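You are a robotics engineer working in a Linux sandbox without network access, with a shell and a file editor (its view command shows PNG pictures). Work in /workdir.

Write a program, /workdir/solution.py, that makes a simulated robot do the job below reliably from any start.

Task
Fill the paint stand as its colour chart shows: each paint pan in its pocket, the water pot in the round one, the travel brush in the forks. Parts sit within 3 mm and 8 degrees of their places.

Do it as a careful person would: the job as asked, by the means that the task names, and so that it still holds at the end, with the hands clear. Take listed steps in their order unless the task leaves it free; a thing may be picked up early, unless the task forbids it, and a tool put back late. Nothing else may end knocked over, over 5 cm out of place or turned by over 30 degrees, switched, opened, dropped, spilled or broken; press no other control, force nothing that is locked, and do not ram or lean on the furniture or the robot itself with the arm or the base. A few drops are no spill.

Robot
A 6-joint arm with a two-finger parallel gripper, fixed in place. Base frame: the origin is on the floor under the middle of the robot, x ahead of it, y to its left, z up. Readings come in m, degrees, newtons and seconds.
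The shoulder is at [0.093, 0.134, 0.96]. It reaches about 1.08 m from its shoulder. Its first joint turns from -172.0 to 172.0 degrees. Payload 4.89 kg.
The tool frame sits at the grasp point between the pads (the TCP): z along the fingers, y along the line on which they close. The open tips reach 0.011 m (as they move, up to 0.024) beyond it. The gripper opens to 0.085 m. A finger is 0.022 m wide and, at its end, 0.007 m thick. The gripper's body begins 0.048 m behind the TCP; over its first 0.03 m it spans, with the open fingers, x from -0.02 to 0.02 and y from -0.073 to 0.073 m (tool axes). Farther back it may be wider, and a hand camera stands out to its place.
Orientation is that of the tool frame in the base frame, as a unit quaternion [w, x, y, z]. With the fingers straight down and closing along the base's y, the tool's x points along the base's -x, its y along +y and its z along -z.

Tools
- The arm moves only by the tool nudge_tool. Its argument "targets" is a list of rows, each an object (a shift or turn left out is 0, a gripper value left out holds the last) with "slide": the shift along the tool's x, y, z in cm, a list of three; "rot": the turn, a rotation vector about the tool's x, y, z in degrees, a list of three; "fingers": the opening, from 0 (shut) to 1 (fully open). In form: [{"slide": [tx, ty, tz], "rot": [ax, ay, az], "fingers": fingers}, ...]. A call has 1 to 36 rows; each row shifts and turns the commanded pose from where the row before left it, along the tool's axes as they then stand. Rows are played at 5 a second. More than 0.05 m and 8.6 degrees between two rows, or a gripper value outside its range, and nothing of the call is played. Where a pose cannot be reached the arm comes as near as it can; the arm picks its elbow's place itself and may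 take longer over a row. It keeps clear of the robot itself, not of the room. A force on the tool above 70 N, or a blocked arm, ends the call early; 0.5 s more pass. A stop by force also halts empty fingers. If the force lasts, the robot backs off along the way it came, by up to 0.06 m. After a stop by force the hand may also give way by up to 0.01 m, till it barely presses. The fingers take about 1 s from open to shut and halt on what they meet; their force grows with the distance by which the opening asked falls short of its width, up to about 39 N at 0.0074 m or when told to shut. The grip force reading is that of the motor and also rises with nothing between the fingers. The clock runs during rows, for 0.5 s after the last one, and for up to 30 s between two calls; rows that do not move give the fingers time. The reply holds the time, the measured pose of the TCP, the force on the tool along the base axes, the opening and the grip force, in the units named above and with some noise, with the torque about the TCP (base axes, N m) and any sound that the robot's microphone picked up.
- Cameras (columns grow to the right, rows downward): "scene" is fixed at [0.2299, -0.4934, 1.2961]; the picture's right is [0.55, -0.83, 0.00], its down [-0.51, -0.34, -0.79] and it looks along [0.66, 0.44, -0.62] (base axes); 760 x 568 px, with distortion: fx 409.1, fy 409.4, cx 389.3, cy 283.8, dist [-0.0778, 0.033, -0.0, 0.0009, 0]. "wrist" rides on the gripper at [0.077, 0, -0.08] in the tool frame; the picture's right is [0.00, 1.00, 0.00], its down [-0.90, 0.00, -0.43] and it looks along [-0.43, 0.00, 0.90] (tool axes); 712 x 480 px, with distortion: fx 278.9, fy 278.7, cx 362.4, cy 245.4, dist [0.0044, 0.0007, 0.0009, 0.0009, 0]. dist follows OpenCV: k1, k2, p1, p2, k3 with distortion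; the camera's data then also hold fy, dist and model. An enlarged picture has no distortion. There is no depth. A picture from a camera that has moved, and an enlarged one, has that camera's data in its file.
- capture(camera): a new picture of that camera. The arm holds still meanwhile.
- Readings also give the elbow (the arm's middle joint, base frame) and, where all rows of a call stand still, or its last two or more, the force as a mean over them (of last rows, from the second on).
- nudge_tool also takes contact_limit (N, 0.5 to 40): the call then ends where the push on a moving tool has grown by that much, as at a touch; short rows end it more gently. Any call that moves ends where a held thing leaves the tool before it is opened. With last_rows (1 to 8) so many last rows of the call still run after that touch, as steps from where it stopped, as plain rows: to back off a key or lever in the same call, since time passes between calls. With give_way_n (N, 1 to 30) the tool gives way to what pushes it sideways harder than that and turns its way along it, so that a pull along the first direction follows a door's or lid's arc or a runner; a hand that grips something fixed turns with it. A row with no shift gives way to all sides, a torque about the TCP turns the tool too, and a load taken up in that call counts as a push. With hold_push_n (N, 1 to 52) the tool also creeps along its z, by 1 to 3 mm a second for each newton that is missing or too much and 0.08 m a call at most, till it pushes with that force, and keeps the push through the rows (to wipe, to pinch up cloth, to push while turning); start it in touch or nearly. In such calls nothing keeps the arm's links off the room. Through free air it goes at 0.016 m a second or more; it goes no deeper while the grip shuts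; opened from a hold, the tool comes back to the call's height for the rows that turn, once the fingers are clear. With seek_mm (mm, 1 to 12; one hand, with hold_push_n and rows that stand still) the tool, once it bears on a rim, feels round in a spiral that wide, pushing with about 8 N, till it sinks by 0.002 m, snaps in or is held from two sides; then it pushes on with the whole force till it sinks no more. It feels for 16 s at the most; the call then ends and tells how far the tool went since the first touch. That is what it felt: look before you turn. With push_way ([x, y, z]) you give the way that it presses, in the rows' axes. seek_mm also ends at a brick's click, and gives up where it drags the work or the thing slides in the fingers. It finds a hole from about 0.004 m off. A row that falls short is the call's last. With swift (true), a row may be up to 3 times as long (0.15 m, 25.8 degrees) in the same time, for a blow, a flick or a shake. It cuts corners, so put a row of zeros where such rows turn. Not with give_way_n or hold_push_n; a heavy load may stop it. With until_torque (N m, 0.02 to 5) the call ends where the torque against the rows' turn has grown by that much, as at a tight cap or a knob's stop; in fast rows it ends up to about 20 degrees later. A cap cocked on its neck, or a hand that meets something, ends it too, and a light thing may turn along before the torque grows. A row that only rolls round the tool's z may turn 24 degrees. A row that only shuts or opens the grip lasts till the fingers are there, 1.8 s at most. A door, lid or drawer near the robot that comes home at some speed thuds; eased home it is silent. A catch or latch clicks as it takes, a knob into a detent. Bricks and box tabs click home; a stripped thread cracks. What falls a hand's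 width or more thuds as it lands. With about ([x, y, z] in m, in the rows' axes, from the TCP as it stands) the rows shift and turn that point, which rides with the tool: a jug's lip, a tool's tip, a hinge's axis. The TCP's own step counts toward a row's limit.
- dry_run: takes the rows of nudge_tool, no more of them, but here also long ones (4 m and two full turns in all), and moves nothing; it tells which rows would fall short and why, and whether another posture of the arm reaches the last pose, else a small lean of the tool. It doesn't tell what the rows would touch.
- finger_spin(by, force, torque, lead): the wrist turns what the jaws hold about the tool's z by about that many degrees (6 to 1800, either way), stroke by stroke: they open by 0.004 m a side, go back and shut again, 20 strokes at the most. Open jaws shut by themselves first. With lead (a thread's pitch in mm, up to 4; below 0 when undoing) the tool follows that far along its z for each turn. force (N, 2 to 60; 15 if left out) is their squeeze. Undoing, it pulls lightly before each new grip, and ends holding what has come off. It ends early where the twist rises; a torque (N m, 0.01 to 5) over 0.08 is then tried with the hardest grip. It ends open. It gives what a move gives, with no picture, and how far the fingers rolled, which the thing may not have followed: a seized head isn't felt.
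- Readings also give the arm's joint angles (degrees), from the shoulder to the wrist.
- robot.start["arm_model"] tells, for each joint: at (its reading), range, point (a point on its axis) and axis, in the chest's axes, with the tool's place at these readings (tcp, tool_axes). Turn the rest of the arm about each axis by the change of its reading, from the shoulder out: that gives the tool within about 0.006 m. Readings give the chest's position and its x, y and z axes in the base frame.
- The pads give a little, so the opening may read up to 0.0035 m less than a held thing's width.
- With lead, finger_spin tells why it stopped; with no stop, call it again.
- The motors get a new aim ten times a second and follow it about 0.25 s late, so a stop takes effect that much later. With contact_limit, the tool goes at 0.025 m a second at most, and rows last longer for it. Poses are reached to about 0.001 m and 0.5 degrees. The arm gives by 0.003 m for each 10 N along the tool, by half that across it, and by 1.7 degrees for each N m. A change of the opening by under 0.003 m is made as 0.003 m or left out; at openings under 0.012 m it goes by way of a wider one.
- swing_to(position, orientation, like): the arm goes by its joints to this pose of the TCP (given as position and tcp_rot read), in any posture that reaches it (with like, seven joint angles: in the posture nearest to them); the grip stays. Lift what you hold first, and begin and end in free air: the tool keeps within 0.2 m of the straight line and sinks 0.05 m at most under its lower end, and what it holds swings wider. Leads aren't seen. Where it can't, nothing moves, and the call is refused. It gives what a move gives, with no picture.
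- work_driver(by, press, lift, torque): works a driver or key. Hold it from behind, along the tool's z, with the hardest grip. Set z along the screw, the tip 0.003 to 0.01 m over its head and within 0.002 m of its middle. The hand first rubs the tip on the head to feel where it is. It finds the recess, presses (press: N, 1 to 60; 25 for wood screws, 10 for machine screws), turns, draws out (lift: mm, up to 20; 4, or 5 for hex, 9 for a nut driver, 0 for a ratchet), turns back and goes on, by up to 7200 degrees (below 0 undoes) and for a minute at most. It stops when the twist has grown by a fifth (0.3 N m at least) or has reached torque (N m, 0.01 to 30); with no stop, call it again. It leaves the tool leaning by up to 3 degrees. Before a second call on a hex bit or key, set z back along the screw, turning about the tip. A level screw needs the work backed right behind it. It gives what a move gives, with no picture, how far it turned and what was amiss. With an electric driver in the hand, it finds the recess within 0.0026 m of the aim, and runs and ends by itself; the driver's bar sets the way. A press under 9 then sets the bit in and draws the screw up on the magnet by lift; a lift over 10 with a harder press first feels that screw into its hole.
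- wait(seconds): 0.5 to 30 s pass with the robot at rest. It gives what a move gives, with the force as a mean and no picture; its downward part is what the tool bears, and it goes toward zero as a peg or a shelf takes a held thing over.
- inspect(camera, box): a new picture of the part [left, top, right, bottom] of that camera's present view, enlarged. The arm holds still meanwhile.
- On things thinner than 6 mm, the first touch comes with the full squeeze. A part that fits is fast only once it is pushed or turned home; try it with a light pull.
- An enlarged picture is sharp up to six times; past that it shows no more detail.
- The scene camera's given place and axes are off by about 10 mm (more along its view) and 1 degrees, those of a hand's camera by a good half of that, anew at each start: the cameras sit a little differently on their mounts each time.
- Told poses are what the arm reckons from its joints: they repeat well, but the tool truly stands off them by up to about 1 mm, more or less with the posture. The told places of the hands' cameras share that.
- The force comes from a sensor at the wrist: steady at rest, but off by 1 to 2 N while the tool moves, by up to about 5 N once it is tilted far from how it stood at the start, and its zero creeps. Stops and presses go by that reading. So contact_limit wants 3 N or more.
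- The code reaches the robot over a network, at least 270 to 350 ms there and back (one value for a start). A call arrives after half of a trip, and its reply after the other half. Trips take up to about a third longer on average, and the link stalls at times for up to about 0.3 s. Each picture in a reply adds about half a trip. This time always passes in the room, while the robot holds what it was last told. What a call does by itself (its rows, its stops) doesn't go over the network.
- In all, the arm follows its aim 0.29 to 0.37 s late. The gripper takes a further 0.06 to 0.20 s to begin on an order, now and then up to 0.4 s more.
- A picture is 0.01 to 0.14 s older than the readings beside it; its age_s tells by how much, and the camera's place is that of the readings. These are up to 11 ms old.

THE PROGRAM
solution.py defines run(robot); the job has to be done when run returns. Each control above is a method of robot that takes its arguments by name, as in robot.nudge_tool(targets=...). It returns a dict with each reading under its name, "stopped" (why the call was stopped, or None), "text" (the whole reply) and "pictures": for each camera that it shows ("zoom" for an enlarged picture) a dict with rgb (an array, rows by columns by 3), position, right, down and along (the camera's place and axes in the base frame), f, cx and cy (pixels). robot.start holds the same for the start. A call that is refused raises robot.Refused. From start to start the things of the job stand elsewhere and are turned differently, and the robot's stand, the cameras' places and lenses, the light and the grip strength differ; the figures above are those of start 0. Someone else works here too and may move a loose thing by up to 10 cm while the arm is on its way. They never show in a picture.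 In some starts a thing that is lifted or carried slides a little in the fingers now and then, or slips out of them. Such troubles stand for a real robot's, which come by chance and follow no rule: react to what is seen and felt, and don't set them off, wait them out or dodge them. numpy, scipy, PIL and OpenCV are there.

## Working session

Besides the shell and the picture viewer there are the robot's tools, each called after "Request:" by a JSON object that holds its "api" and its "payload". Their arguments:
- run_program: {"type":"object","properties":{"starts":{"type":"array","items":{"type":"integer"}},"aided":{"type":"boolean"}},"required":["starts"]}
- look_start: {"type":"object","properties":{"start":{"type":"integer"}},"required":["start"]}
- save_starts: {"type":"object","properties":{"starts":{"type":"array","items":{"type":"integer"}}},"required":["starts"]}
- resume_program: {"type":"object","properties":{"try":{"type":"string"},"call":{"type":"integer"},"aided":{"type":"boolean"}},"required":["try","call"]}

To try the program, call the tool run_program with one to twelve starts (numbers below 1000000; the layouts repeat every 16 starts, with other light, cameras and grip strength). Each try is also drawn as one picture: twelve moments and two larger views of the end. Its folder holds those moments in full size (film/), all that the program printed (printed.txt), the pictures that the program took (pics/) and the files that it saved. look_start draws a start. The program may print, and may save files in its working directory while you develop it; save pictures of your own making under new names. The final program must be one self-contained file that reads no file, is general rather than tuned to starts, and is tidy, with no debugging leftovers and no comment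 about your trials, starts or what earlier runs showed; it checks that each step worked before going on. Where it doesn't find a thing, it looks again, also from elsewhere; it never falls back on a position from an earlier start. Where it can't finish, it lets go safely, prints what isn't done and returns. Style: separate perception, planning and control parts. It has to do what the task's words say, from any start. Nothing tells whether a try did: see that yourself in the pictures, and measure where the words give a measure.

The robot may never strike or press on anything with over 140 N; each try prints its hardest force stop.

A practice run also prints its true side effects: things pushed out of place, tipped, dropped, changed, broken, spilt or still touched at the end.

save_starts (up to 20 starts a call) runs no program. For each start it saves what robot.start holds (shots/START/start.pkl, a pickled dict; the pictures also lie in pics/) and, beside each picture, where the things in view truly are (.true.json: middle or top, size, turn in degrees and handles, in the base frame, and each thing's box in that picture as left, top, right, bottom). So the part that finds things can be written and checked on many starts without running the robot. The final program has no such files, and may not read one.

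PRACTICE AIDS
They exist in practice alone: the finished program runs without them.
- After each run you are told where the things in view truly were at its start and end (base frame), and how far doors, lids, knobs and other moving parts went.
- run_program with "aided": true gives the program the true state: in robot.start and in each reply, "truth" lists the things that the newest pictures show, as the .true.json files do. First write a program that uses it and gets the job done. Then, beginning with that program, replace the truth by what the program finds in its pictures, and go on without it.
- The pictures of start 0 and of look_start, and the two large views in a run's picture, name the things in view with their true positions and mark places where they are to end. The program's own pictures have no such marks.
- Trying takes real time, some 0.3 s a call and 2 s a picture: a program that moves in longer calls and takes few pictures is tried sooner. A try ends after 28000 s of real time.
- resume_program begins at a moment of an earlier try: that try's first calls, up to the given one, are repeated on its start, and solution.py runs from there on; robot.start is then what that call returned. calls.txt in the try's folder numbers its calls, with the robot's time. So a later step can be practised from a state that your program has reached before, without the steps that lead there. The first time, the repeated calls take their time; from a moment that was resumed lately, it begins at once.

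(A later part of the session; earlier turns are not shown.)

```bash
cd /workdir; ls dev dev/src; wc -l dev/src/*.py; cat dev/build.sh; cat dev/src/1_models.py
```

```text
dev:
a.png
ba.py
build.sh
ed.py
explore_head.py
geo.py
moves.py
off.py
ov_scene.png
ov_wrist.png
overview.py
reach.py
sheet.py
src
src_v1
sum.sh
t1.py
t2.py
t3.py
t4.py
t5.py
t6.py
tail.py
x1.npy

dev/src:
1_models.py
2_perception.py
3_planning.py
4_control.py
5_job.py
  371 dev/src/1_models.py
  405 dev/src/2_perception.py
  469 dev/src/3_planning.py
  110 dev/src/4_control.py
  244 dev/src/5_job.py
 1599 total
#!/bin/bash
cd /workdir; cat dev/src/[0-9]*.py > solution.py
if [ "$1" != final ]; then echo "VERBOSE=${1:-0}" >> solution.py; cat dev/tail.py >> solution.py; fi
python3 -c "import ast;ast.parse(open('/workdir/solution.py').read())"; wc -l solution.py
"""Fill the paint stand as its colour chart shows.

The hand camera finds the stand, is calibrated against it and reads the chart.
Each part is then picked, measured in the fingers, lowered into its place under
a force guard and checked in a new picture.

Sections: geometry, shapes, perception, planning, control, the job.
Lengths are in metres and angles in degrees; poses are 4 x 4 matrices.
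"""
import copy
import itertools
from dataclasses import dataclass, field, replace
from functools import lru_cache, partial

import cv2
import numpy as np
from scipy import fft
from scipy.ndimage import gaussian_filter1d, maximum_filter
from scipy.optimize import least_squares, linear_sum_assignment
from scipy.spatial.transform import Rotation

MM = 0.001
DEG = np.pi / 180
X, Y, Z = np.eye(3)


# =============================================================================
# Geometry
# =============================================================================

def frame(position=(0, 0, 0), rotation=np.eye(3)):
    pose = np.eye(4)
    pose[:3, :3], pose[:3, 3] = rotation, position
    return pose


def shift(x=0.0, y=0.0, z=0.0):
    return frame((x, y, z))


def turn(axis, degrees):
    return frame(rotation=cv2.Rodrigues(np.asarray(axis, float) * degrees * DEG)[0])


def twist(step):
    """The pose made of a shift step[:3] and a rotation vector step[3:] (radians)."""
    return frame(step[:3], cv2.Rodrigues(np.array(step[3:6], float))[0])


def inverse(pose):
    return frame(-pose[:3, :3].T @ pose[:3, 3], pose[:3, :3].T)


def apply(pose, points):
    return np.asarray(points) @ pose[:3, :3].T + pose[:3, 3]


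def unit(vectors):
    return vectors / np.maximum(np.linalg.norm(vectors, axis=-1, keepdims=True), 1e-12)


def raised(pose, height):
    return shift(z=height) @ pose


def bearing(vector):
    return np.arctan2(vector[1], vector[0]) / DEG


def angle_between(a, b):
    return np.arccos(np.clip(unit(a) @ unit(b), -1, 1)) / DEG


def distance(pose_a, pose_b):
    return np.linalg.norm(pose_a[:3, 3] - pose_b[:3, 3])


def rotation_between(pose_a, pose_b):
    """Rotation vector in degrees, in the axes of a, that leads from a to b."""
    return Rotation.from_matrix(pose_a[:3, :3].T @ pose_b[:3, :3]).as_rotvec(degrees=True)


def pointing_down(heading):
    """Fingers straight down, with the hand camera on the side of this heading."""
    return turn(Z, heading) @ turn(X, 180)


@dataclass
class Solid:
    """A box, or a cylinder round its own z."""
    pose: np.ndarray
    half: np.ndarray
    round: bool = False

    @classmethod
    def spanning(cls, x, y, z, round=False):
        """From the ranges along the three axes, in millimetres."""
        ends = np.sort([x, y, z], axis=1) * MM
        return cls(frame(ends.mean(axis=1)), np.diff(ends)[:, 0] / 2, round)

    def moved(self, pose):
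        return Solid(pose @ self.pose, self.half, self.round)

    def corners(self):
        return apply(self.pose, self.half * list(itertools.product((-1, 1), repeat=3)))

    def distance(self, points):
        """Signed distance of points from the surface."""
        local = np.abs(apply(inverse(self.pose), points))
        if self.round:
            over = np.c_[np.hypot(local[:, 0], local[:, 1]), local[:, 2]] - self.half[1:]
        else:
            over = local - self.half
        return np.linalg.norm(np.maximum(over, 0), axis=1) + np.minimum(over.max(axis=1), 0)

    def hides(self, eye, points, margin):
        """Which of the points lie behind or inside the solid, seen from the eye."""
        back = inverse(self.pose)
        start = apply(back, eye)
        rays = apply(back, points) - start + 1e-12
        ends = [(side * (self.half + margin) - start) / rays for side in (-1, 1)]
        enter, leave = np.minimum(*ends).max(axis=1), np.maximum(*ends).min(axis=1)
        return (enter < leave) & (enter < 1) & (leave > 0)

    def skin(self, spacing):
        """Points that cover the surface."""
        ticks = [np.linspace(-h, h, int(np.ceil(2 * h / spacing)) + 1) for h in self.half]
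        points = np.stack(np.meshgrid(*ticks), axis=-1).reshape(-1, 3)
        points = points[np.isclose(np.abs(points), self.half).any(axis=1)]
        if self.round:
            radius = np.hypot(points[:, 0], points[:, 1])
            points[:, :2] *= (self.half[0] / np.maximum(radius, self.half[0]))[:, None]
        return apply(self.pose, points)


# Colour changes that mark an edge, as weights on red, green and blue.
LIGHTER = np.array([1, 1, 1]) / 3
BLUER = np.array([-0.5, 0, 0.5])
WHITER = np.array([0, 0.3, 0.7])
ANY_CHANGE = np.zeros(3)


@dataclass
class Outline:
    """Samples of edges: each has a direction along it, one across it, and the
    colour change met in crossing it (either way round unless it is signed)."""
    points: np.ndarray
    along: np.ndarray
    across: np.ndarray
    tint: np.ndarray
    signed: np.ndarray

    @classmethod
    def of(cls, points, along, across, tint, signed=True):
        points = np.atleast_2d(points)
        spread = [np.broadcast_to(v, points.shape) for v in (along, across, tint)]
        return cls(points, *spread, np.full(len(points), signed and bool(np.any(tint))))

    @classmethod
    def line(cls, start, end, across, tint, signed=True, spacing=4 * MM, trim=1.5 * MM):
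        start, end = np.asarray(start, float), np.asarray(end, float)
        length, along = np.linalg.norm(end - start), unit(end - start)
        steps = np.linspace(trim, length - trim, max(2, int(round(length / spacing))))
        return cls.of(start + steps[:, None] * along, along, across, tint, signed)

    @classmethod
    def rectangle(cls, width, length, tint, **options):
        sides = []
        for out, along, depth, span in ((X, Y, width, length), (Y, X, length, width)):
            for way in (out, -out):
                middle = way * depth / 2
                sides.append(cls.line(middle - along * span / 2, middle + along * span / 2,
                                      way, tint, **options))
        return cls.join(sides)

    @classmethod
    def circle(cls, radius, tint, signed=True, count=36):
        angles = np.linspace(0, 2 * np.pi, count, endpoint=False)
        out = np.c_[np.cos(angles), np.sin(angles), 0 * angles]
        return cls.of(radius * out, np.cross(Z, out), out, tint, signed)

    @classmethod
    def join(cls, outlines):
        return cls(*(np.concatenate(same) for same in zip(*(vars(o).values() for o in outlines))))

    def moved(self, pose):
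        rotation = pose[:3, :3].T
        return Outline(apply(pose, self.points), self.along @ rotation, self.across @ rotation,
                       self.tint, self.signed)

    def where(self, keep):
        return Outline(*(values[keep] for values in vars(self).values()))

    def lowered(self, eye, near, far):
        """Moved down by one amount where its outer side faces the eye, by another elsewhere."""
        facing = np.sum((eye - self.points) * self.across, axis=1) > 0
        return Outline.join([self.where(facing).moved(shift(z=-near)), self.where(~facing).moved(shift(z=-far))])


# =============================================================================
# Shapes of the hand and of the kit
# =============================================================================

class Hand:
    """The gripper, in the tool frame."""
    WIDEST = 85 * MM
    LINK = 57.5 * MM

    @classmethod
    def reach(cls, opening):
        """How far the finger tips stand beyond the tool's origin."""
        return np.sqrt(cls.LINK ** 2 - (opening / 2 - 5.5 * MM) ** 2) - 33 * MM

    @classmethod
    def fingers(cls, opening):
        inner, tip = opening / 2 / MM, cls.reach(opening) / MM
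        solids = []
        for side in (-1, 1):
            for half, thick, low, high in ((11, 7, 0, 40), (8, 13.5, 7, 42), (14, 32, 42, 62)):
                solids.append(Solid.spanning((-half, half), (side * inner, side * (inner + thick)),
                                             (tip - low, tip - high)))
            solids.append(Solid.spanning((-20, 20), (side * min(inner, 7), side * (inner + 38)),
                                         (tip - 60, tip - 74)))
        return solids

    BODY = [Solid.spanning((-20, 20), (-73, 73), (-95, -48)),
            Solid.spanning((-39, 39), (-39, 39), (-240, -92), round=True),
            Solid.spanning((-58, -32), (-20, 20), (-128, -84))]
    CAMERA = Solid.spanning((58, 108), (-20, 20), (-132, -72))

    @classmethod
    @lru_cache
    def skin(cls, opening):
        """Points on the hand, and the extra room that each one is to be given."""
        fingers = cls.fingers(opening)
        fine = np.vstack([solid.skin(4 * MM) for solid in fingers[:2] + fingers[4:6]])
        coarse = np.vstack([solid.skin(11 * MM)
                            for solid in fingers[2:4] + fingers[6:] + cls.BODY + [cls.CAMERA]])
        return np.vstack([fine, coarse]), np.r_[np.zeros(len(fine)), np.full(len(coarse), 3 * MM)]


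class Board:
    """A square board that loose parts lie on. Origin: the middle of its top."""
    SIDE, THICK = 170 * MM, 16 * MM
    SOLID = Solid.spanning((-85, 85), (-85, 85), (-16, 0))
    PATTERN = Outline.rectangle(SIDE, SIDE, BLUER, spacing=6 * MM, trim=8 * MM)

    @classmethod
    def outline(cls, eye):
        return cls.PATTERN.lowered(eye, cls.THICK, 0)


class Stand:
    """Origin: the middle of the base's top; y points to the chart, x to its right."""
    THICK, POCKET_DEPTH = 19 * MM, 5 * MM
    COLUMNS = (-88 + 31 * np.arange(5)) * MM
    POCKETS = [shift(x, y) for y, x in itertools.product((34 * MM, -18 * MM), COLUMNS)]
    ROUND_POCKET = shift(84 * MM, 24 * MM)
    BRUSH_SEAT = shift(-14 * MM, -55 * MM, 16.5 * MM)
    CHART = shift(y=64.4 * MM) @ turn(X, 75.3)
    CHART_HEIGHT, CHART_THICK = 112 * MM, 5 * MM
    SWATCHES = [shift(x, y) for y, x in itertools.product((87 * MM, 35.7 * MM), COLUMNS)]

    BASE_SOLID = Solid.spanning((-118, 118), (-70, 70), (-19, 0))
    CHART_SOLID = Solid.spanning((-118, 118), (0, 112), (-5, 0)).moved(CHART)
    FORK_SOLIDS = [Solid.spanning((x - 3, x + 3), (-65, -45), (0, 20)) for x in (-44, 16)]

    RECESSES = [Outline.rectangle(19.4 * MM, 30.25 * MM, LIGHTER, trim=2.5 * MM).moved(p) for p in POCKETS]
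    RECESSES.append(Outline.circle(18.2 * MM, LIGHTER, count=28).moved(ROUND_POCKET))
    BORDER = Outline.rectangle(236 * MM, 140 * MM, BLUER, spacing=5 * MM, trim=9 * MM)
    BORDER = BORDER.where(BORDER.points[:, 1] < 60 * MM)
    CHART_FOOT = Outline.line(-118 * MM * X, 118 * MM * X, Y, WHITER, spacing=7 * MM).moved(CHART)
    PRINT = Outline.join([Outline.rectangle(23.9 * MM, 32 * MM, ANY_CHANGE, spacing=9 * MM, trim=4 * MM)
                          .moved(s) for s in SWATCHES]).moved(CHART)

    @classmethod
    def empty_recesses(cls, filled):
        return [recess for k, recess in enumerate(cls.RECESSES) if k not in filled]

    @classmethod
    def outline(cls, eye, filled=()):
        edges = Outline.join(cls.empty_recesses(filled) + [cls.BORDER.lowered(eye, cls.THICK, 0)])
        for solid in cls.FORK_SOLIDS + [cls.CHART_SOLID]:
            edges = edges.where(~solid.hides(eye, edges.points, 1.5 * MM))
        if unit(apply(inverse(cls.CHART), eye))[2] > 0.2:
            edges = Outline.join([edges, cls.CHART_FOOT, cls.PRINT])
        return edges


class Pan:
    """Origin: the middle of its foot; y along its length, z up."""
    WIDTH, LENGTH, HEIGHT = 19 * MM, 30 * MM, 13 * MM
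    SOLID = Solid.spanning((-9.5, 9.5), (-15, 15), (0, 13))
    PATTERN = Outline.rectangle(17.6 * MM, 28.6 * MM, ANY_CHANGE, spacing=2 * MM)
    PATTERN_HEIGHT, YAW_RANGE, SLIDE = HEIGHT, 180, 12 * MM

    END_WALL = Outline.join(
        [Outline.line(np.array([-6.5, 14.15, 0]) * MM, np.array([6.5, 14.15, 0]) * MM, Y, -WHITER,
                      spacing=0.8 * MM, trim=0)]
        + [Outline.line(np.array([side * 9.05, 13.0, 1.5]) * MM, np.array([side * 9.55, 13.7, 11.5]) * MM,
                        side * X, -WHITER, spacing=1.2 * MM, trim=0) for side in (-1, 1)])

    @classmethod
    def paint_outline(cls, colour, eye):
        """The paint lies a little below the rim, which hides its near edges."""
        tint = np.maximum(1.15 * max(colour.max(), 150) - colour, 0)
        edges = Outline.rectangle(17 * MM, 28.1 * MM, tint / tint.sum(), spacing=1.5 * MM, trim=2 * MM)
        return edges.moved(shift(z=cls.HEIGHT)).lowered(eye, 0.3 * MM, 0.8 * MM)

    @classmethod
    def held_outline(cls, colour, eye, near_end_only=False):
        """What shows between the pads: the paint, and the end wall that faces the eye."""
        paint = cls.paint_outline(colour, eye)
        if near_end_only:
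            paint = paint.where(paint.across[:, 1] * eye[1] > 0)
        return Outline.join([paint, cls.END_WALL.moved(turn(Z, 180 * (eye[1] < 0)))])


class Pot:
    """Origin: the middle of its foot; z up."""
    RADIUS, BORE, HEIGHT = 18 * MM, 15 * MM, 32 * MM
    SOLID = Solid.spanning((-18, 18), (-18, 18), (0, 32), round=True)
    PATTERN = Outline.join([Outline.circle(RADIUS, ANY_CHANGE, count=48),
                            Outline.circle(BORE, LIGHTER, count=48)])
    PATTERN_HEIGHT, YAW_RANGE, SLIDE = HEIGHT, 0, 9 * MM

    @classmethod
    def outline(cls, eye):
        ring = Outline.circle(cls.RADIUS, ANY_CHANGE, count=60)
        near = np.sum((eye - ring.points) * ring.across, axis=1) > 0
        rim = shift(z=cls.HEIGHT)
        edges = [Outline.circle(cls.BORE, LIGHTER, count=40).moved(rim),
                 ring.where(~near).moved(rim), ring.where(near)]
        offset = np.hypot(eye[0], eye[1])
        if offset > 2.5 * cls.RADIUS:
            for side in (-1, 1):
                out = apply(turn(Z, bearing(eye) + side * np.arccos(cls.RADIUS / offset) / DEG), X)
                foot = cls.RADIUS * out
                edges.append(Outline.line(foot, foot + cls.HEIGHT * Z, out, ANY_CHANGE))
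        return Outline.join(edges)


class Brush:
    """Origin: on its axis, midway between the points where it rests; x to the tip."""
    RADIUS, FERRULE_RADIUS = 4.5 * MM, 3.5 * MM
    BUTT, SHOULDER, HAIR, TIP = np.array([-48.3, 44.8, 64.7, 86.2]) * MM
    REST_HEIGHT = 16.5 * MM
    SOLID = Solid.spanning((-48.3, 86.2), (-4.5, 4.5), (-4.5, 4.5))
    REST_SOLIDS = [Solid.spanning((x - 3, x + 3), (-10, 10), (-16.5, 3.5)) for x in (-30, 30)]
    PATTERN_HEIGHT, YAW_RANGE, SLIDE = 0, 360, 33 * MM

    @classmethod
    def outline(cls, eye):
        up = unit(eye * (0, 1, 1))
        profile = [((cls.BUTT, 3 * MM), (cls.BUTT + 7 * MM, cls.RADIUS), BLUER),
                   ((cls.BUTT + 7 * MM, cls.RADIUS), (cls.SHOULDER, cls.RADIUS), BLUER),
                   ((cls.SHOULDER, cls.FERRULE_RADIUS), (cls.HAIR, cls.FERRULE_RADIUS), BLUER),
                   ((cls.HAIR + 6 * MM, 3.8 * MM), (cls.TIP, 0.3 * MM), ANY_CHANGE)]
        edges = [Outline.line(a * X + r * out, b * X + s * out, out, tint, signed=False, spacing=3 * MM)
                 for (a, r), (b, s), tint in profile for out in (np.cross(X, up), -np.cross(X, up))]
        for x, radius, tint in ((cls.BUTT, 3 * MM, ANY_CHANGE),
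                                (cls.SHOULDER, cls.RADIUS if eye[0] < cls.SHOULDER else cls.FERRULE_RADIUS,
                                 LIGHTER),
                                (cls.HAIR, cls.FERRULE_RADIUS, -BLUER)):
            side = -up if x == cls.BUTT and eye[0] < x else up
            spokes = np.array([apply(turn(X, a), side) for a in np.linspace(-45, 45, 8)])
            edges.append(Outline.of(x * X + radius * spokes, np.cross(X, spokes), X, tint))
        return Outline.join(edges)


Brush.PATTERN = Brush.outline(Z)
```

```bash
cd /workdir; cat dev/src/2_perception.py
```

```text
# =============================================================================
# Perception
# =============================================================================

GAMMA = 2.0


class View:
    """An enlarged, hence undistorted, picture of the hand camera."""

    def __init__(self, picture, tool, opening, mount_error):
        self.image = picture["rgb"].astype(np.float32)
        self.size = np.array(self.image.shape[1::-1])
        self.focal = picture["f"]
        self.centre = np.array([picture["cx"], picture["cy"]])
        self.told = camera_pose(picture)
        self.tool, self.opening = tool, opening
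        self.pose = self.told @ mount_error

    @property
    def eye(self):
        return self.pose[:3, 3]

    def pixels(self, local):
        """Where points given in the camera's own axes appear."""
        return self.focal * local[..., :2] / np.maximum(local[..., 2:], 1e-3) + self.centre

    def project(self, points):
        return self.pixels(apply(inverse(self.pose), points))

    def holds(self, pixels, border=2):
        return np.all((pixels >= border) & (pixels < self.size - border), axis=-1)

    def sample(self, pixels):
        grid = np.atleast_3d(pixels).reshape(-1, pixels.shape[-2], 2).astype(np.float32)
        colours = cv2.remap(self.image, grid, None, cv2.INTER_LINEAR, borderMode=cv2.BORDER_REPLICATE)
        return colours.reshape(pixels.shape[:-1] + (3,))

    def colour(self, points):
        return np.median(self.sample(self.project(points)), axis=0)

    def hidden(self, points, screens=(), margin=1.5 * MM):
        """Which points are out of the picture, or behind the hand or one of the screens."""
        hidden = ~self.holds(self.project(points))
        hand = [solid.moved(self.tool) for solid in Hand.fingers(self.opening) + Hand.BODY]
        for solid in hand + list(screens):
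            hidden |= solid.hides(self.eye, points, margin)
        return hidden

    def ground_at(self, pixels, height):
        rays = np.c_[(pixels - self.centre) / self.focal, np.ones(len(pixels))] @ self.pose[:3, :3].T
        return self.eye + rays * (height - self.eye[2]) / np.minimum(rays[:, 2:], -0.3)


def camera_pose(picture):
    axes = np.array([picture["right"], picture["down"], picture["along"]]).T
    return frame(picture["position"], Rotation.from_matrix(axes).as_matrix())


def patch(pose, width, length, count=7):
    """A grid of points on the xy plane of a pose."""
    x, y = np.meshgrid(np.linspace(-width / 2, width / 2, count), np.linspace(-length / 2, length / 2, count))
    return apply(pose, np.c_[x.ravel(), y.ravel(), np.zeros(x.size)])


# --- finding outlines anywhere on a level plane ------------------------------

class PlanView:
    """A picture resampled onto a level plane, as if seen from straight above."""

    def __init__(self, view, height, cell, around=None, radius=0.55):
        corners = view.ground_at(view.size * np.array([(0, 0), (0, 1), (1, 0), (1, 1)]), height)[:, :2]
        around = corners.mean(axis=0) if around is None else around[:2]
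        self.low = np.maximum(corners.min(axis=0), around - radius)
        high = np.maximum(np.minimum(corners.max(axis=0), around + radius), self.low + 8 * cell)
        x, y = np.meshgrid(*(np.arange(a, b, cell) for a, b in zip(self.low, high)), indexing="ij")
        self.height, self.cell = height, cell
        self.points = np.stack([x, y, np.full_like(x, height)], axis=-1)
        pixels = view.project(self.points).astype(np.float32)
        blur = 0.45 * cell * view.focal / abs(view.eye[2] - height)
        self.image = cv2.remap(cv2.GaussianBlur(view.image, (0, 0), blur), pixels, None,
                               cv2.INTER_LINEAR, borderMode=cv2.BORDER_REPLICATE)
        self.seen = view.holds(pixels)

    def edge_field(self):
        """Edge strength (0 to 1) and doubled edge direction as complex numbers."""
        image = np.log(self.image + 20)
        slope = cv2.Sobel(image, -1, 0, 1) + 1j * cv2.Sobel(image, -1, 1, 0)
        edges = np.mean((slope / 8) ** 2, axis=2) * self.seen
        edges = edges / (np.abs(edges) + 0.025 ** 2)
        return cv2.GaussianBlur(edges.real, (0, 0), 0.7) + 1j * cv2.GaussianBlur(edges.imag, (0, 0), 0.7)

    def search(self, pattern, yaw_range, count, allowed=True):
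        """The level poses at which a flat outline meets the most edges, best first."""
        extent = np.linalg.norm(pattern.points[:, :2], axis=1).max() / self.cell
        rows, columns = self.seen.shape
        shape = [fft.next_fast_len(int(n + extent) + 2) for n in (rows, columns)]
        spectrum = fft.fft2(self.edge_field().astype(np.complex64), shape)
        best, best_yaw = np.full((rows, columns), -1.0), np.zeros((rows, columns))
        for yaw in np.arange(0, max(yaw_range, 1), min(2 / extent / DEG, 8)):
            turned = pattern.moved(turn(Z, yaw))
            normal = turned.along[:, 1] - 1j * turned.along[:, 0]
            kernel = np.zeros(shape, np.complex64)
            np.add.at(kernel, tuple(np.round(turned.points[:, :2] / self.cell).astype(int).T), normal ** 2)
            score = fft.ifft2(spectrum * np.conj(fft.fft2(kernel))).real[:rows, :columns] / len(normal)
            best_yaw[score > best] = yaw
            best = np.maximum(best, score)
        best *= self.seen & allowed
        peaks = np.argwhere((best == maximum_filter(best, int(extent / 3) * 2 + 1)) & (best > 0.15))
        peaks = sorted(map(tuple, peaks), key=lambda peak: -best[peak])[:count]
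        return [frame(self.points[peak]) @ turn(Z, best_yaw[peak]) for peak in peaks]


# --- fitting outlines to a fraction of a pixel -------------------------------

def find_edges(view, outline, reach):
    """Searches across each sample of an outline, given in the camera's axes.

    Returns the pixels of the edges, their normals, and their strengths (0 where none was found)."""
    start = view.pixels(outline.points)
    along = unit(view.pixels(outline.points + 0.1 * MM * outline.along) - start)
    normal = along[:, ::-1] * (1, -1)
    towards = view.pixels(outline.points + 0.1 * MM * outline.across) - start
    normal *= np.where(np.sum(towards * normal, axis=1) < 0, -1, 1)[:, None]
    span = max(reach * view.focal / np.median(outline.points[:, 2]), 1.5)
    offsets = np.arange(-np.ceil(span) - 3, np.ceil(span) + 3.1, 0.5)
    track = start[:, None] + offsets[:, None] * normal[:, None]
    profile = np.mean([view.sample(track + side * along[:, None]) for side in (-2, -1, 0, 1, 2)], axis=0)
    level = profile.mean(axis=(1, 2), keepdims=True) + 1
    light = level * (profile / level) ** GAMMA / GAMMA
    slope = 2 * gaussian_filter1d(light, 1.5, axis=1, order=1)
    change = np.einsum("nsc,nc->ns", slope, outline.tint)
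    change = np.where(outline.signed[:, None], change, np.abs(change))
    change = np.where(outline.tint.any(axis=1)[:, None], change, np.linalg.norm(slope, axis=2) / 1.7)
    crest = (change >= np.roll(change, 1, axis=1)) & (change >= np.roll(change, -1, axis=1))
    rating = change * crest * (np.abs(offsets) <= span) * (1 - 0.4 * (offsets / span) ** 2)
    rating /= gaussian_filter1d(profile.mean(axis=2), 1.5, axis=1) + 5
    best = np.clip(rating.argmax(axis=1), 1, len(offsets) - 2)
    index = np.arange(len(best))
    before, peak, after = (change[index, best + k] for k in (-1, 0, 1))
    offset = offsets[best] + np.clip(0.25 * (before - after) / np.minimum(before - 2 * peak + after, -1e-6),
                                     -0.5, 0.5)
    found = (rating[index, best] > 0) & (peak > 1.0 + 0.01 * level.ravel())
    return start + offset[:, None] * normal, normal, peak * (found & view.holds(start, span + 3))


@dataclass
class Fit:
    pose: np.ndarray
    support: float          # the share of the seen outline that lies on edges
    seen: float             # the share of the outline that was in view
    contrast: float = 0.0   # like support, but faint edges count for less
    mount_step: np.ndarray = field(default_factory=lambda: np.eye(4))


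def fit_outline(views, outline_from, pose, spread, reaches, screens=(), mount_spread=0.0, margin=1.5 * MM):
    """Moves a pose until the outline lies on the edges in all the views.

    spread: how far the pose may be off, along (m) and about (radians) its own axes.
    mount_spread: the same for the camera on the hand, which is then fitted too.
    reaches: how far to look for edges, round by round."""
    spreads = np.r_[spread, np.zeros(6) + mount_spread]
    free = np.flatnonzero(spreads)
    steps = np.zeros(12)

    def in_camera(view, steps):
        return inverse(view.pose @ twist(steps[6:])) @ pose @ twist(steps[:6])

    def misses(sights, steps):
        return np.concatenate([
            np.sum((view.pixels(apply(in_camera(view, steps), points)) - edge) * normal, axis=1) * scale
            for view, points, edge, normal, scale in sights])

    for reach in reaches:
        sights, strengths, seen, total = [], [], 0, 0
        for view in views:
            local = in_camera(view, steps)
            outline = outline_from(inverse(local)[:3, 3])
            total += len(outline.points)
            outline = outline.where(~view.hidden(apply(view.pose @ local, outline.points), screens, margin))
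            seen += len(outline.points)
            if len(outline.points):
                moved = outline.moved(local)
                edge, normal, strength = find_edges(view, moved, reach)
                found = strength > 0
                strengths.extend(strength[found])
                sights.append((view, outline.points[found], edge[found], normal[found],
                               moved.points[found, 2] / view.focal))
        count = len(strengths)
        if count < 12:
            return Fit(pose, 0.0, 0.0)
        grain = np.median(np.concatenate([sight[4] for sight in sights]))
        noise = max(reach / 5, 0.4 * grain)
        trust = min(1.0, 40 * len(views) / count) / noise ** 2
        for _ in range(4):
            miss = misses(sights, steps)
            slopes = np.column_stack([(misses(sights, steps + 1e-6 * np.eye(12)[k]) - miss) / 1e-6
                                      for k in free])
            weighted = slopes.T * (trust / (1 + (miss / noise) ** 2))
            prior = 1 / spreads[free] ** 2
            steps[free] -= np.linalg.solve(weighted @ slopes + np.diag(prior),
                                           weighted @ miss + prior * steps[free])
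    on_edge = np.abs(misses(sights, steps)) < max(grain, 0.65 * reaches[-1], 0.3 * MM)
    contrast = np.sum(on_edge * np.array(strengths) / np.add(strengths, 6))
    return Fit(pose @ twist(steps[:6]), on_edge.sum() / seen, seen / total, contrast / seen, twist(steps[6:]))


def spread_of(x, y, z, about_x, about_y, about_z):
    """Millimetres and degrees as a spread for fit_outline."""
    return np.array([x * MM, y * MM, z * MM, about_x * DEG, about_y * DEG, about_z * DEG])


def narrowing(widest, narrowest=0.7):
    """Search reaches that shrink from round to round, from millimetres."""
    rounds = int(np.ceil(np.log(widest / narrowest) / np.log(1.6))) + 1
    return np.r_[np.geomspace(widest, narrowest, rounds), narrowest] * MM


# --- the stand, its chart and the boards -------------------------------------

def warmth(colours):
    """Near -1 for the blue table, about 0 for white and above that for wood."""
    return (colours[..., 0] - colours[..., 2]) / (colours[..., 0] + colours[..., 2] + 10)


def find_stand(view, height, filled=()):
    """The pose of the stand, wherever it is in a view, or None."""
    plan = PlanView(view, height, 2 * MM)
    wood = cv2.blur(warmth(plan.image), (31, 31)) > 0.08
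    fits = [fit_outline([view], partial(Stand.outline, filled=filled), pose, spread_of(9, 9, 20, 0.7, 0.7, 5),
                        narrowing(6, 1.2))
            for pose in plan.search(Outline.join(Stand.empty_recesses(filled) + [Stand.BORDER]), 360, 4, wood)]
    fits = [fit for fit in fits if fit.support > 0.7 and fit.seen > 0.25]
    return max(fits, key=lambda fit: fit.support * np.sqrt(fit.seen)).pose if fits else None


def calibrate(views, stands):
    """Fits the stand and the camera's mount to views from different sides, and corrects the views.

    stands: the stand's pose as each view alone gives it. Returns its pose, or None if they disagree."""
    def disagreement(steps):
        mount, stand = twist(steps[:6]), stands[0] @ twist(steps[6:])
        gaps = [inverse(stand) @ view.pose @ mount @ inverse(view.pose) @ seen
                for view, seen in zip(views, stands)]
        return np.concatenate([np.r_[gap[:3, 3] / MM, 2 * rotation_between(np.eye(4), gap)] for gap in gaps])

    steps = least_squares(disagreement, np.zeros(12), x_scale=MM, loss="soft_l1").x
    for view in views:
        view.pose = view.pose @ twist(steps[:6])
    fit = fit_outline(views, Stand.outline, stands[0] @ twist(steps[6:]), spread_of(9, 9, 9, 1, 1, 2),
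                      narrowing(2.5), mount_spread=spread_of(5, 5, 5, 1, 1, 1))
    for view in views:
        view.pose = view.pose @ fit.mount_step
    checks = [fit_outline([view], Stand.outline, fit.pose, spread_of(1, 1, 1, 0.3, 0.3, 0.3), narrowing(1.2))
              for view in views]
    agreed = all(check.support > 0.75 and distance(check.pose, fit.pose) < 1.5 * MM for check in checks)
    return fit.pose if agreed else None


def find_boards(view, height, screens):
    plan = PlanView(view, height, 2.5 * MM)
    wood = cv2.blur(warmth(plan.image), (41, 41)) > 0
    boards = []
    for pose in plan.search(Board.PATTERN, 90, 8, wood):
        fit = fit_outline([view], Board.outline, pose, spread_of(9, 9, 0, 0, 0, 5), narrowing(8, 2), screens)
        if fit.support > 0.7 and fit.seen > 0.4 and all(distance(fit.pose, b) > 0.1 for b in boards):
            boards.append(fit.pose)
    return boards


def find_clutter(views, around, screens):
    """The points of the table round a place, 5 mm apart, that are seen not to be bare."""
    points = patch(frame(around), 0.6, 0.6, 121)
    votes = sum(np.where(warmth(view.sample(view.project(points))) < -0.2, 1, -1) * ~view.hidden(points, screens)
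                for view in views)
    return points[votes < 0]


def shade(colour, white):
    """A colour as numbers that depend little on the light: lightness and two chromas."""
    red, green, blue = np.minimum(colour / white, 1.2)
    level = max(red, green, blue) + 0.25
    return np.array([0.3 * (red + green + blue), (red - green) / level, ((red + green) / 2 - blue) / level])


def read_chart(views, stand):
    """The shades of the chart's swatches, in the order of the pockets (None if unseen)."""
    shades = []
    for swatch in Stand.SWATCHES:
        pose = stand @ Stand.CHART @ swatch
        paint = patch(pose, 16 * MM, 24 * MM)
        paper = np.vstack([patch(pose @ shift(x=side * 15.5 * MM), 2 * MM, 24 * MM) for side in (-1, 1)])
        readings = [shade(view.colour(paint), view.colour(paper)) for view in views
                    if unit(apply(inverse(pose), view.eye))[2] > 0.15
                    and not view.hidden(np.vstack([paint, paper]), margin=4 * MM).any()]
        shades.append(np.median(readings, axis=0) if readings else None)
    return shades


# --- the loose parts ---------------------------------------------------------

@dataclass
class Sighting:
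    pose: np.ndarray
    support: float
    shade: np.ndarray = None


def paint_colour(view, pose):
    return view.colour(patch(pose @ shift(z=Pan.HEIGHT), 9 * MM, 16 * MM))


def pan_shade(view, pose):
    """The shade of the paint, or None unless it is even and has a white rim."""
    top = pose @ shift(z=Pan.HEIGHT)
    paint = view.sample(view.project(patch(top, 13 * MM, 23 * MM)))
    rim = Outline.rectangle(18.1 * MM, 29.1 * MM, ANY_CHANGE).points
    rim = view.sample(view.project(apply(top, rim)))
    colour = np.median(paint, axis=0)
    white = rim[np.argsort(rim.min(axis=1))[len(rim) // 2:]].mean(axis=0)
    even = np.percentile(np.abs(paint - colour).max(axis=1), 80) < 30
    framed = np.percentile(rim.min(axis=1), 25) > colour.min() + 15 and white.min() > 0.68 * white.max()
    return shade(colour, white) if even and framed else None


def see_pan(view, pose, spread, reaches, screens=()):
    fit = fit_outline([view], partial(Pan.paint_outline, paint_colour(view, pose)), pose, spread, reaches,
                      screens, margin=0.0)
    paint = pan_shade(view, fit.pose) if fit.support > 0.75 and fit.seen > 0.8 else None
    return None if paint is None else Sighting(fit.pose, fit.support, paint)


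def see_pot(view, pose, spread, reaches, screens=()):
    fit = fit_outline([view], Pot.outline, pose, spread * (1, 1, 1, 1, 1, 0), reaches, screens)
    rim = view.colour(apply(fit.pose @ shift(z=Pot.HEIGHT), Outline.circle(16.5 * MM, ANY_CHANGE).points))
    white = rim.min() > 0.68 * rim.max()
    return Sighting(fit.pose, fit.support) if white and fit.support > 0.6 and fit.seen > 0.5 else None


def see_brush(view, pose, spread, reaches, screens=()):
    fit = fit_outline([view], Brush.outline, pose, spread * (1, 1, 1, 0, 1, 1), reaches, screens)
    handle = view.colour(patch(fit.pose, 80 * MM, 6 * MM))
    dark = handle[0] < handle[2] + 8 and handle.max() < 170
    return Sighting(fit.pose, fit.support) if dark and fit.support > 0.6 and fit.seen > 0.5 else None


SEE = {Pan: see_pan, Pot: see_pot, Brush: see_brush}


def see_resting(view, shape, near, rest_heights, screens):
    """A sighting of an upright part at about this pose, or None.

    Its size tells its distance only roughly; of rest_heights(pose), the heights
    at which it could rest at that place, the nearest is taken if it is near."""
    sighting = SEE[shape](view, near, spread_of(9, 9, 15, 0, 0, 8), narrowing(2.5, 0.8), screens)
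    if sighting:
        ray = apply(sighting.pose, shape.PATTERN_HEIGHT * Z) - view.eye
        shares = [(rest - sighting.pose[2, 3]) / ray[2] for rest in rest_heights(sighting.pose)]
        share = min(shares, key=abs)
        if abs(share) < 0.055:
            sighting.pose = frame(share * ray) @ sighting.pose
    return sighting


def find_parts(view, shape, height, rest_heights, screens, around=None, radius=0.3):
    """Sightings of upright parts of one shape whose origin lies at about this height."""
    plan = PlanView(view, height + shape.PATTERN_HEIGHT, 1 * MM, around, radius)
    allowed = True
    if shape is Brush:
        smooth = cv2.blur(plan.image, (5, 5))
        allowed = (smooth[..., 0] < smooth[..., 2] + 8) & (smooth.max(axis=2) < 170)
    sightings = []
    for pose in plan.search(shape.PATTERN, shape.YAW_RANGE, 24 if shape is Pan else 4, allowed):
        sighting = see_resting(view, shape, raised(pose, -shape.PATTERN_HEIGHT), rest_heights, screens)
        if sighting and all(distance(sighting.pose, other.pose) > 12 * MM for other in sightings):
            sightings.append(sighting)
    return sightings


def see_in_hand(view, shape, expected):
    """The pose of a held part, which may have slid or pivoted between the pads; or None."""
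    upright = inverse(frame(expected[:3, 3], view.tool[:3, :3])) @ expected

    def fit_from(start, spread, reaches, **options):
        outline = shape.outline if shape is not Pan else partial(
            Pan.held_outline, paint_colour(view, start @ upright), **options)
        return fit_outline([view], lambda eye: outline(apply(inverse(upright), eye)).moved(upright), start,
                           spread, reaches, margin=0.0)

    as_taken = expected @ inverse(upright)
    best = fit_from(as_taken, spread_of(2, 1, 0.8, 0.3, 1, 0.7), narrowing(2, 0.8))
    if best.support < 0.88 or shape is Brush:
        slid = [as_taken @ shift(x, 0, z) @ turn(Y, pitch) for x, z, pitch
                in itertools.product(np.arange(-shape.SLIDE, shape.SLIDE + MM, 3 * MM), (0, 4 * MM), (0, -10, 10))]
        rival = max((fit_from(start, spread_of(4, 1, 3, 0.5, 10, 1), narrowing(3, 0.8)) for start in slid),
                    key=lambda fit: fit.contrast * (fit.seen > 0.3))
        best = rival if rival.contrast > best.contrast + 0.04 else best
    if best.support < 0.6:
        return None
    if shape is Pan:
        fine = fit_from(best.pose, spread_of(2, 1, 1.5, 0.3, 2, 0.5), narrowing(1, 0.5), near_end_only=True)
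        best = fine if fine.support > 0.85 else best
    return best.pose @ upright
```

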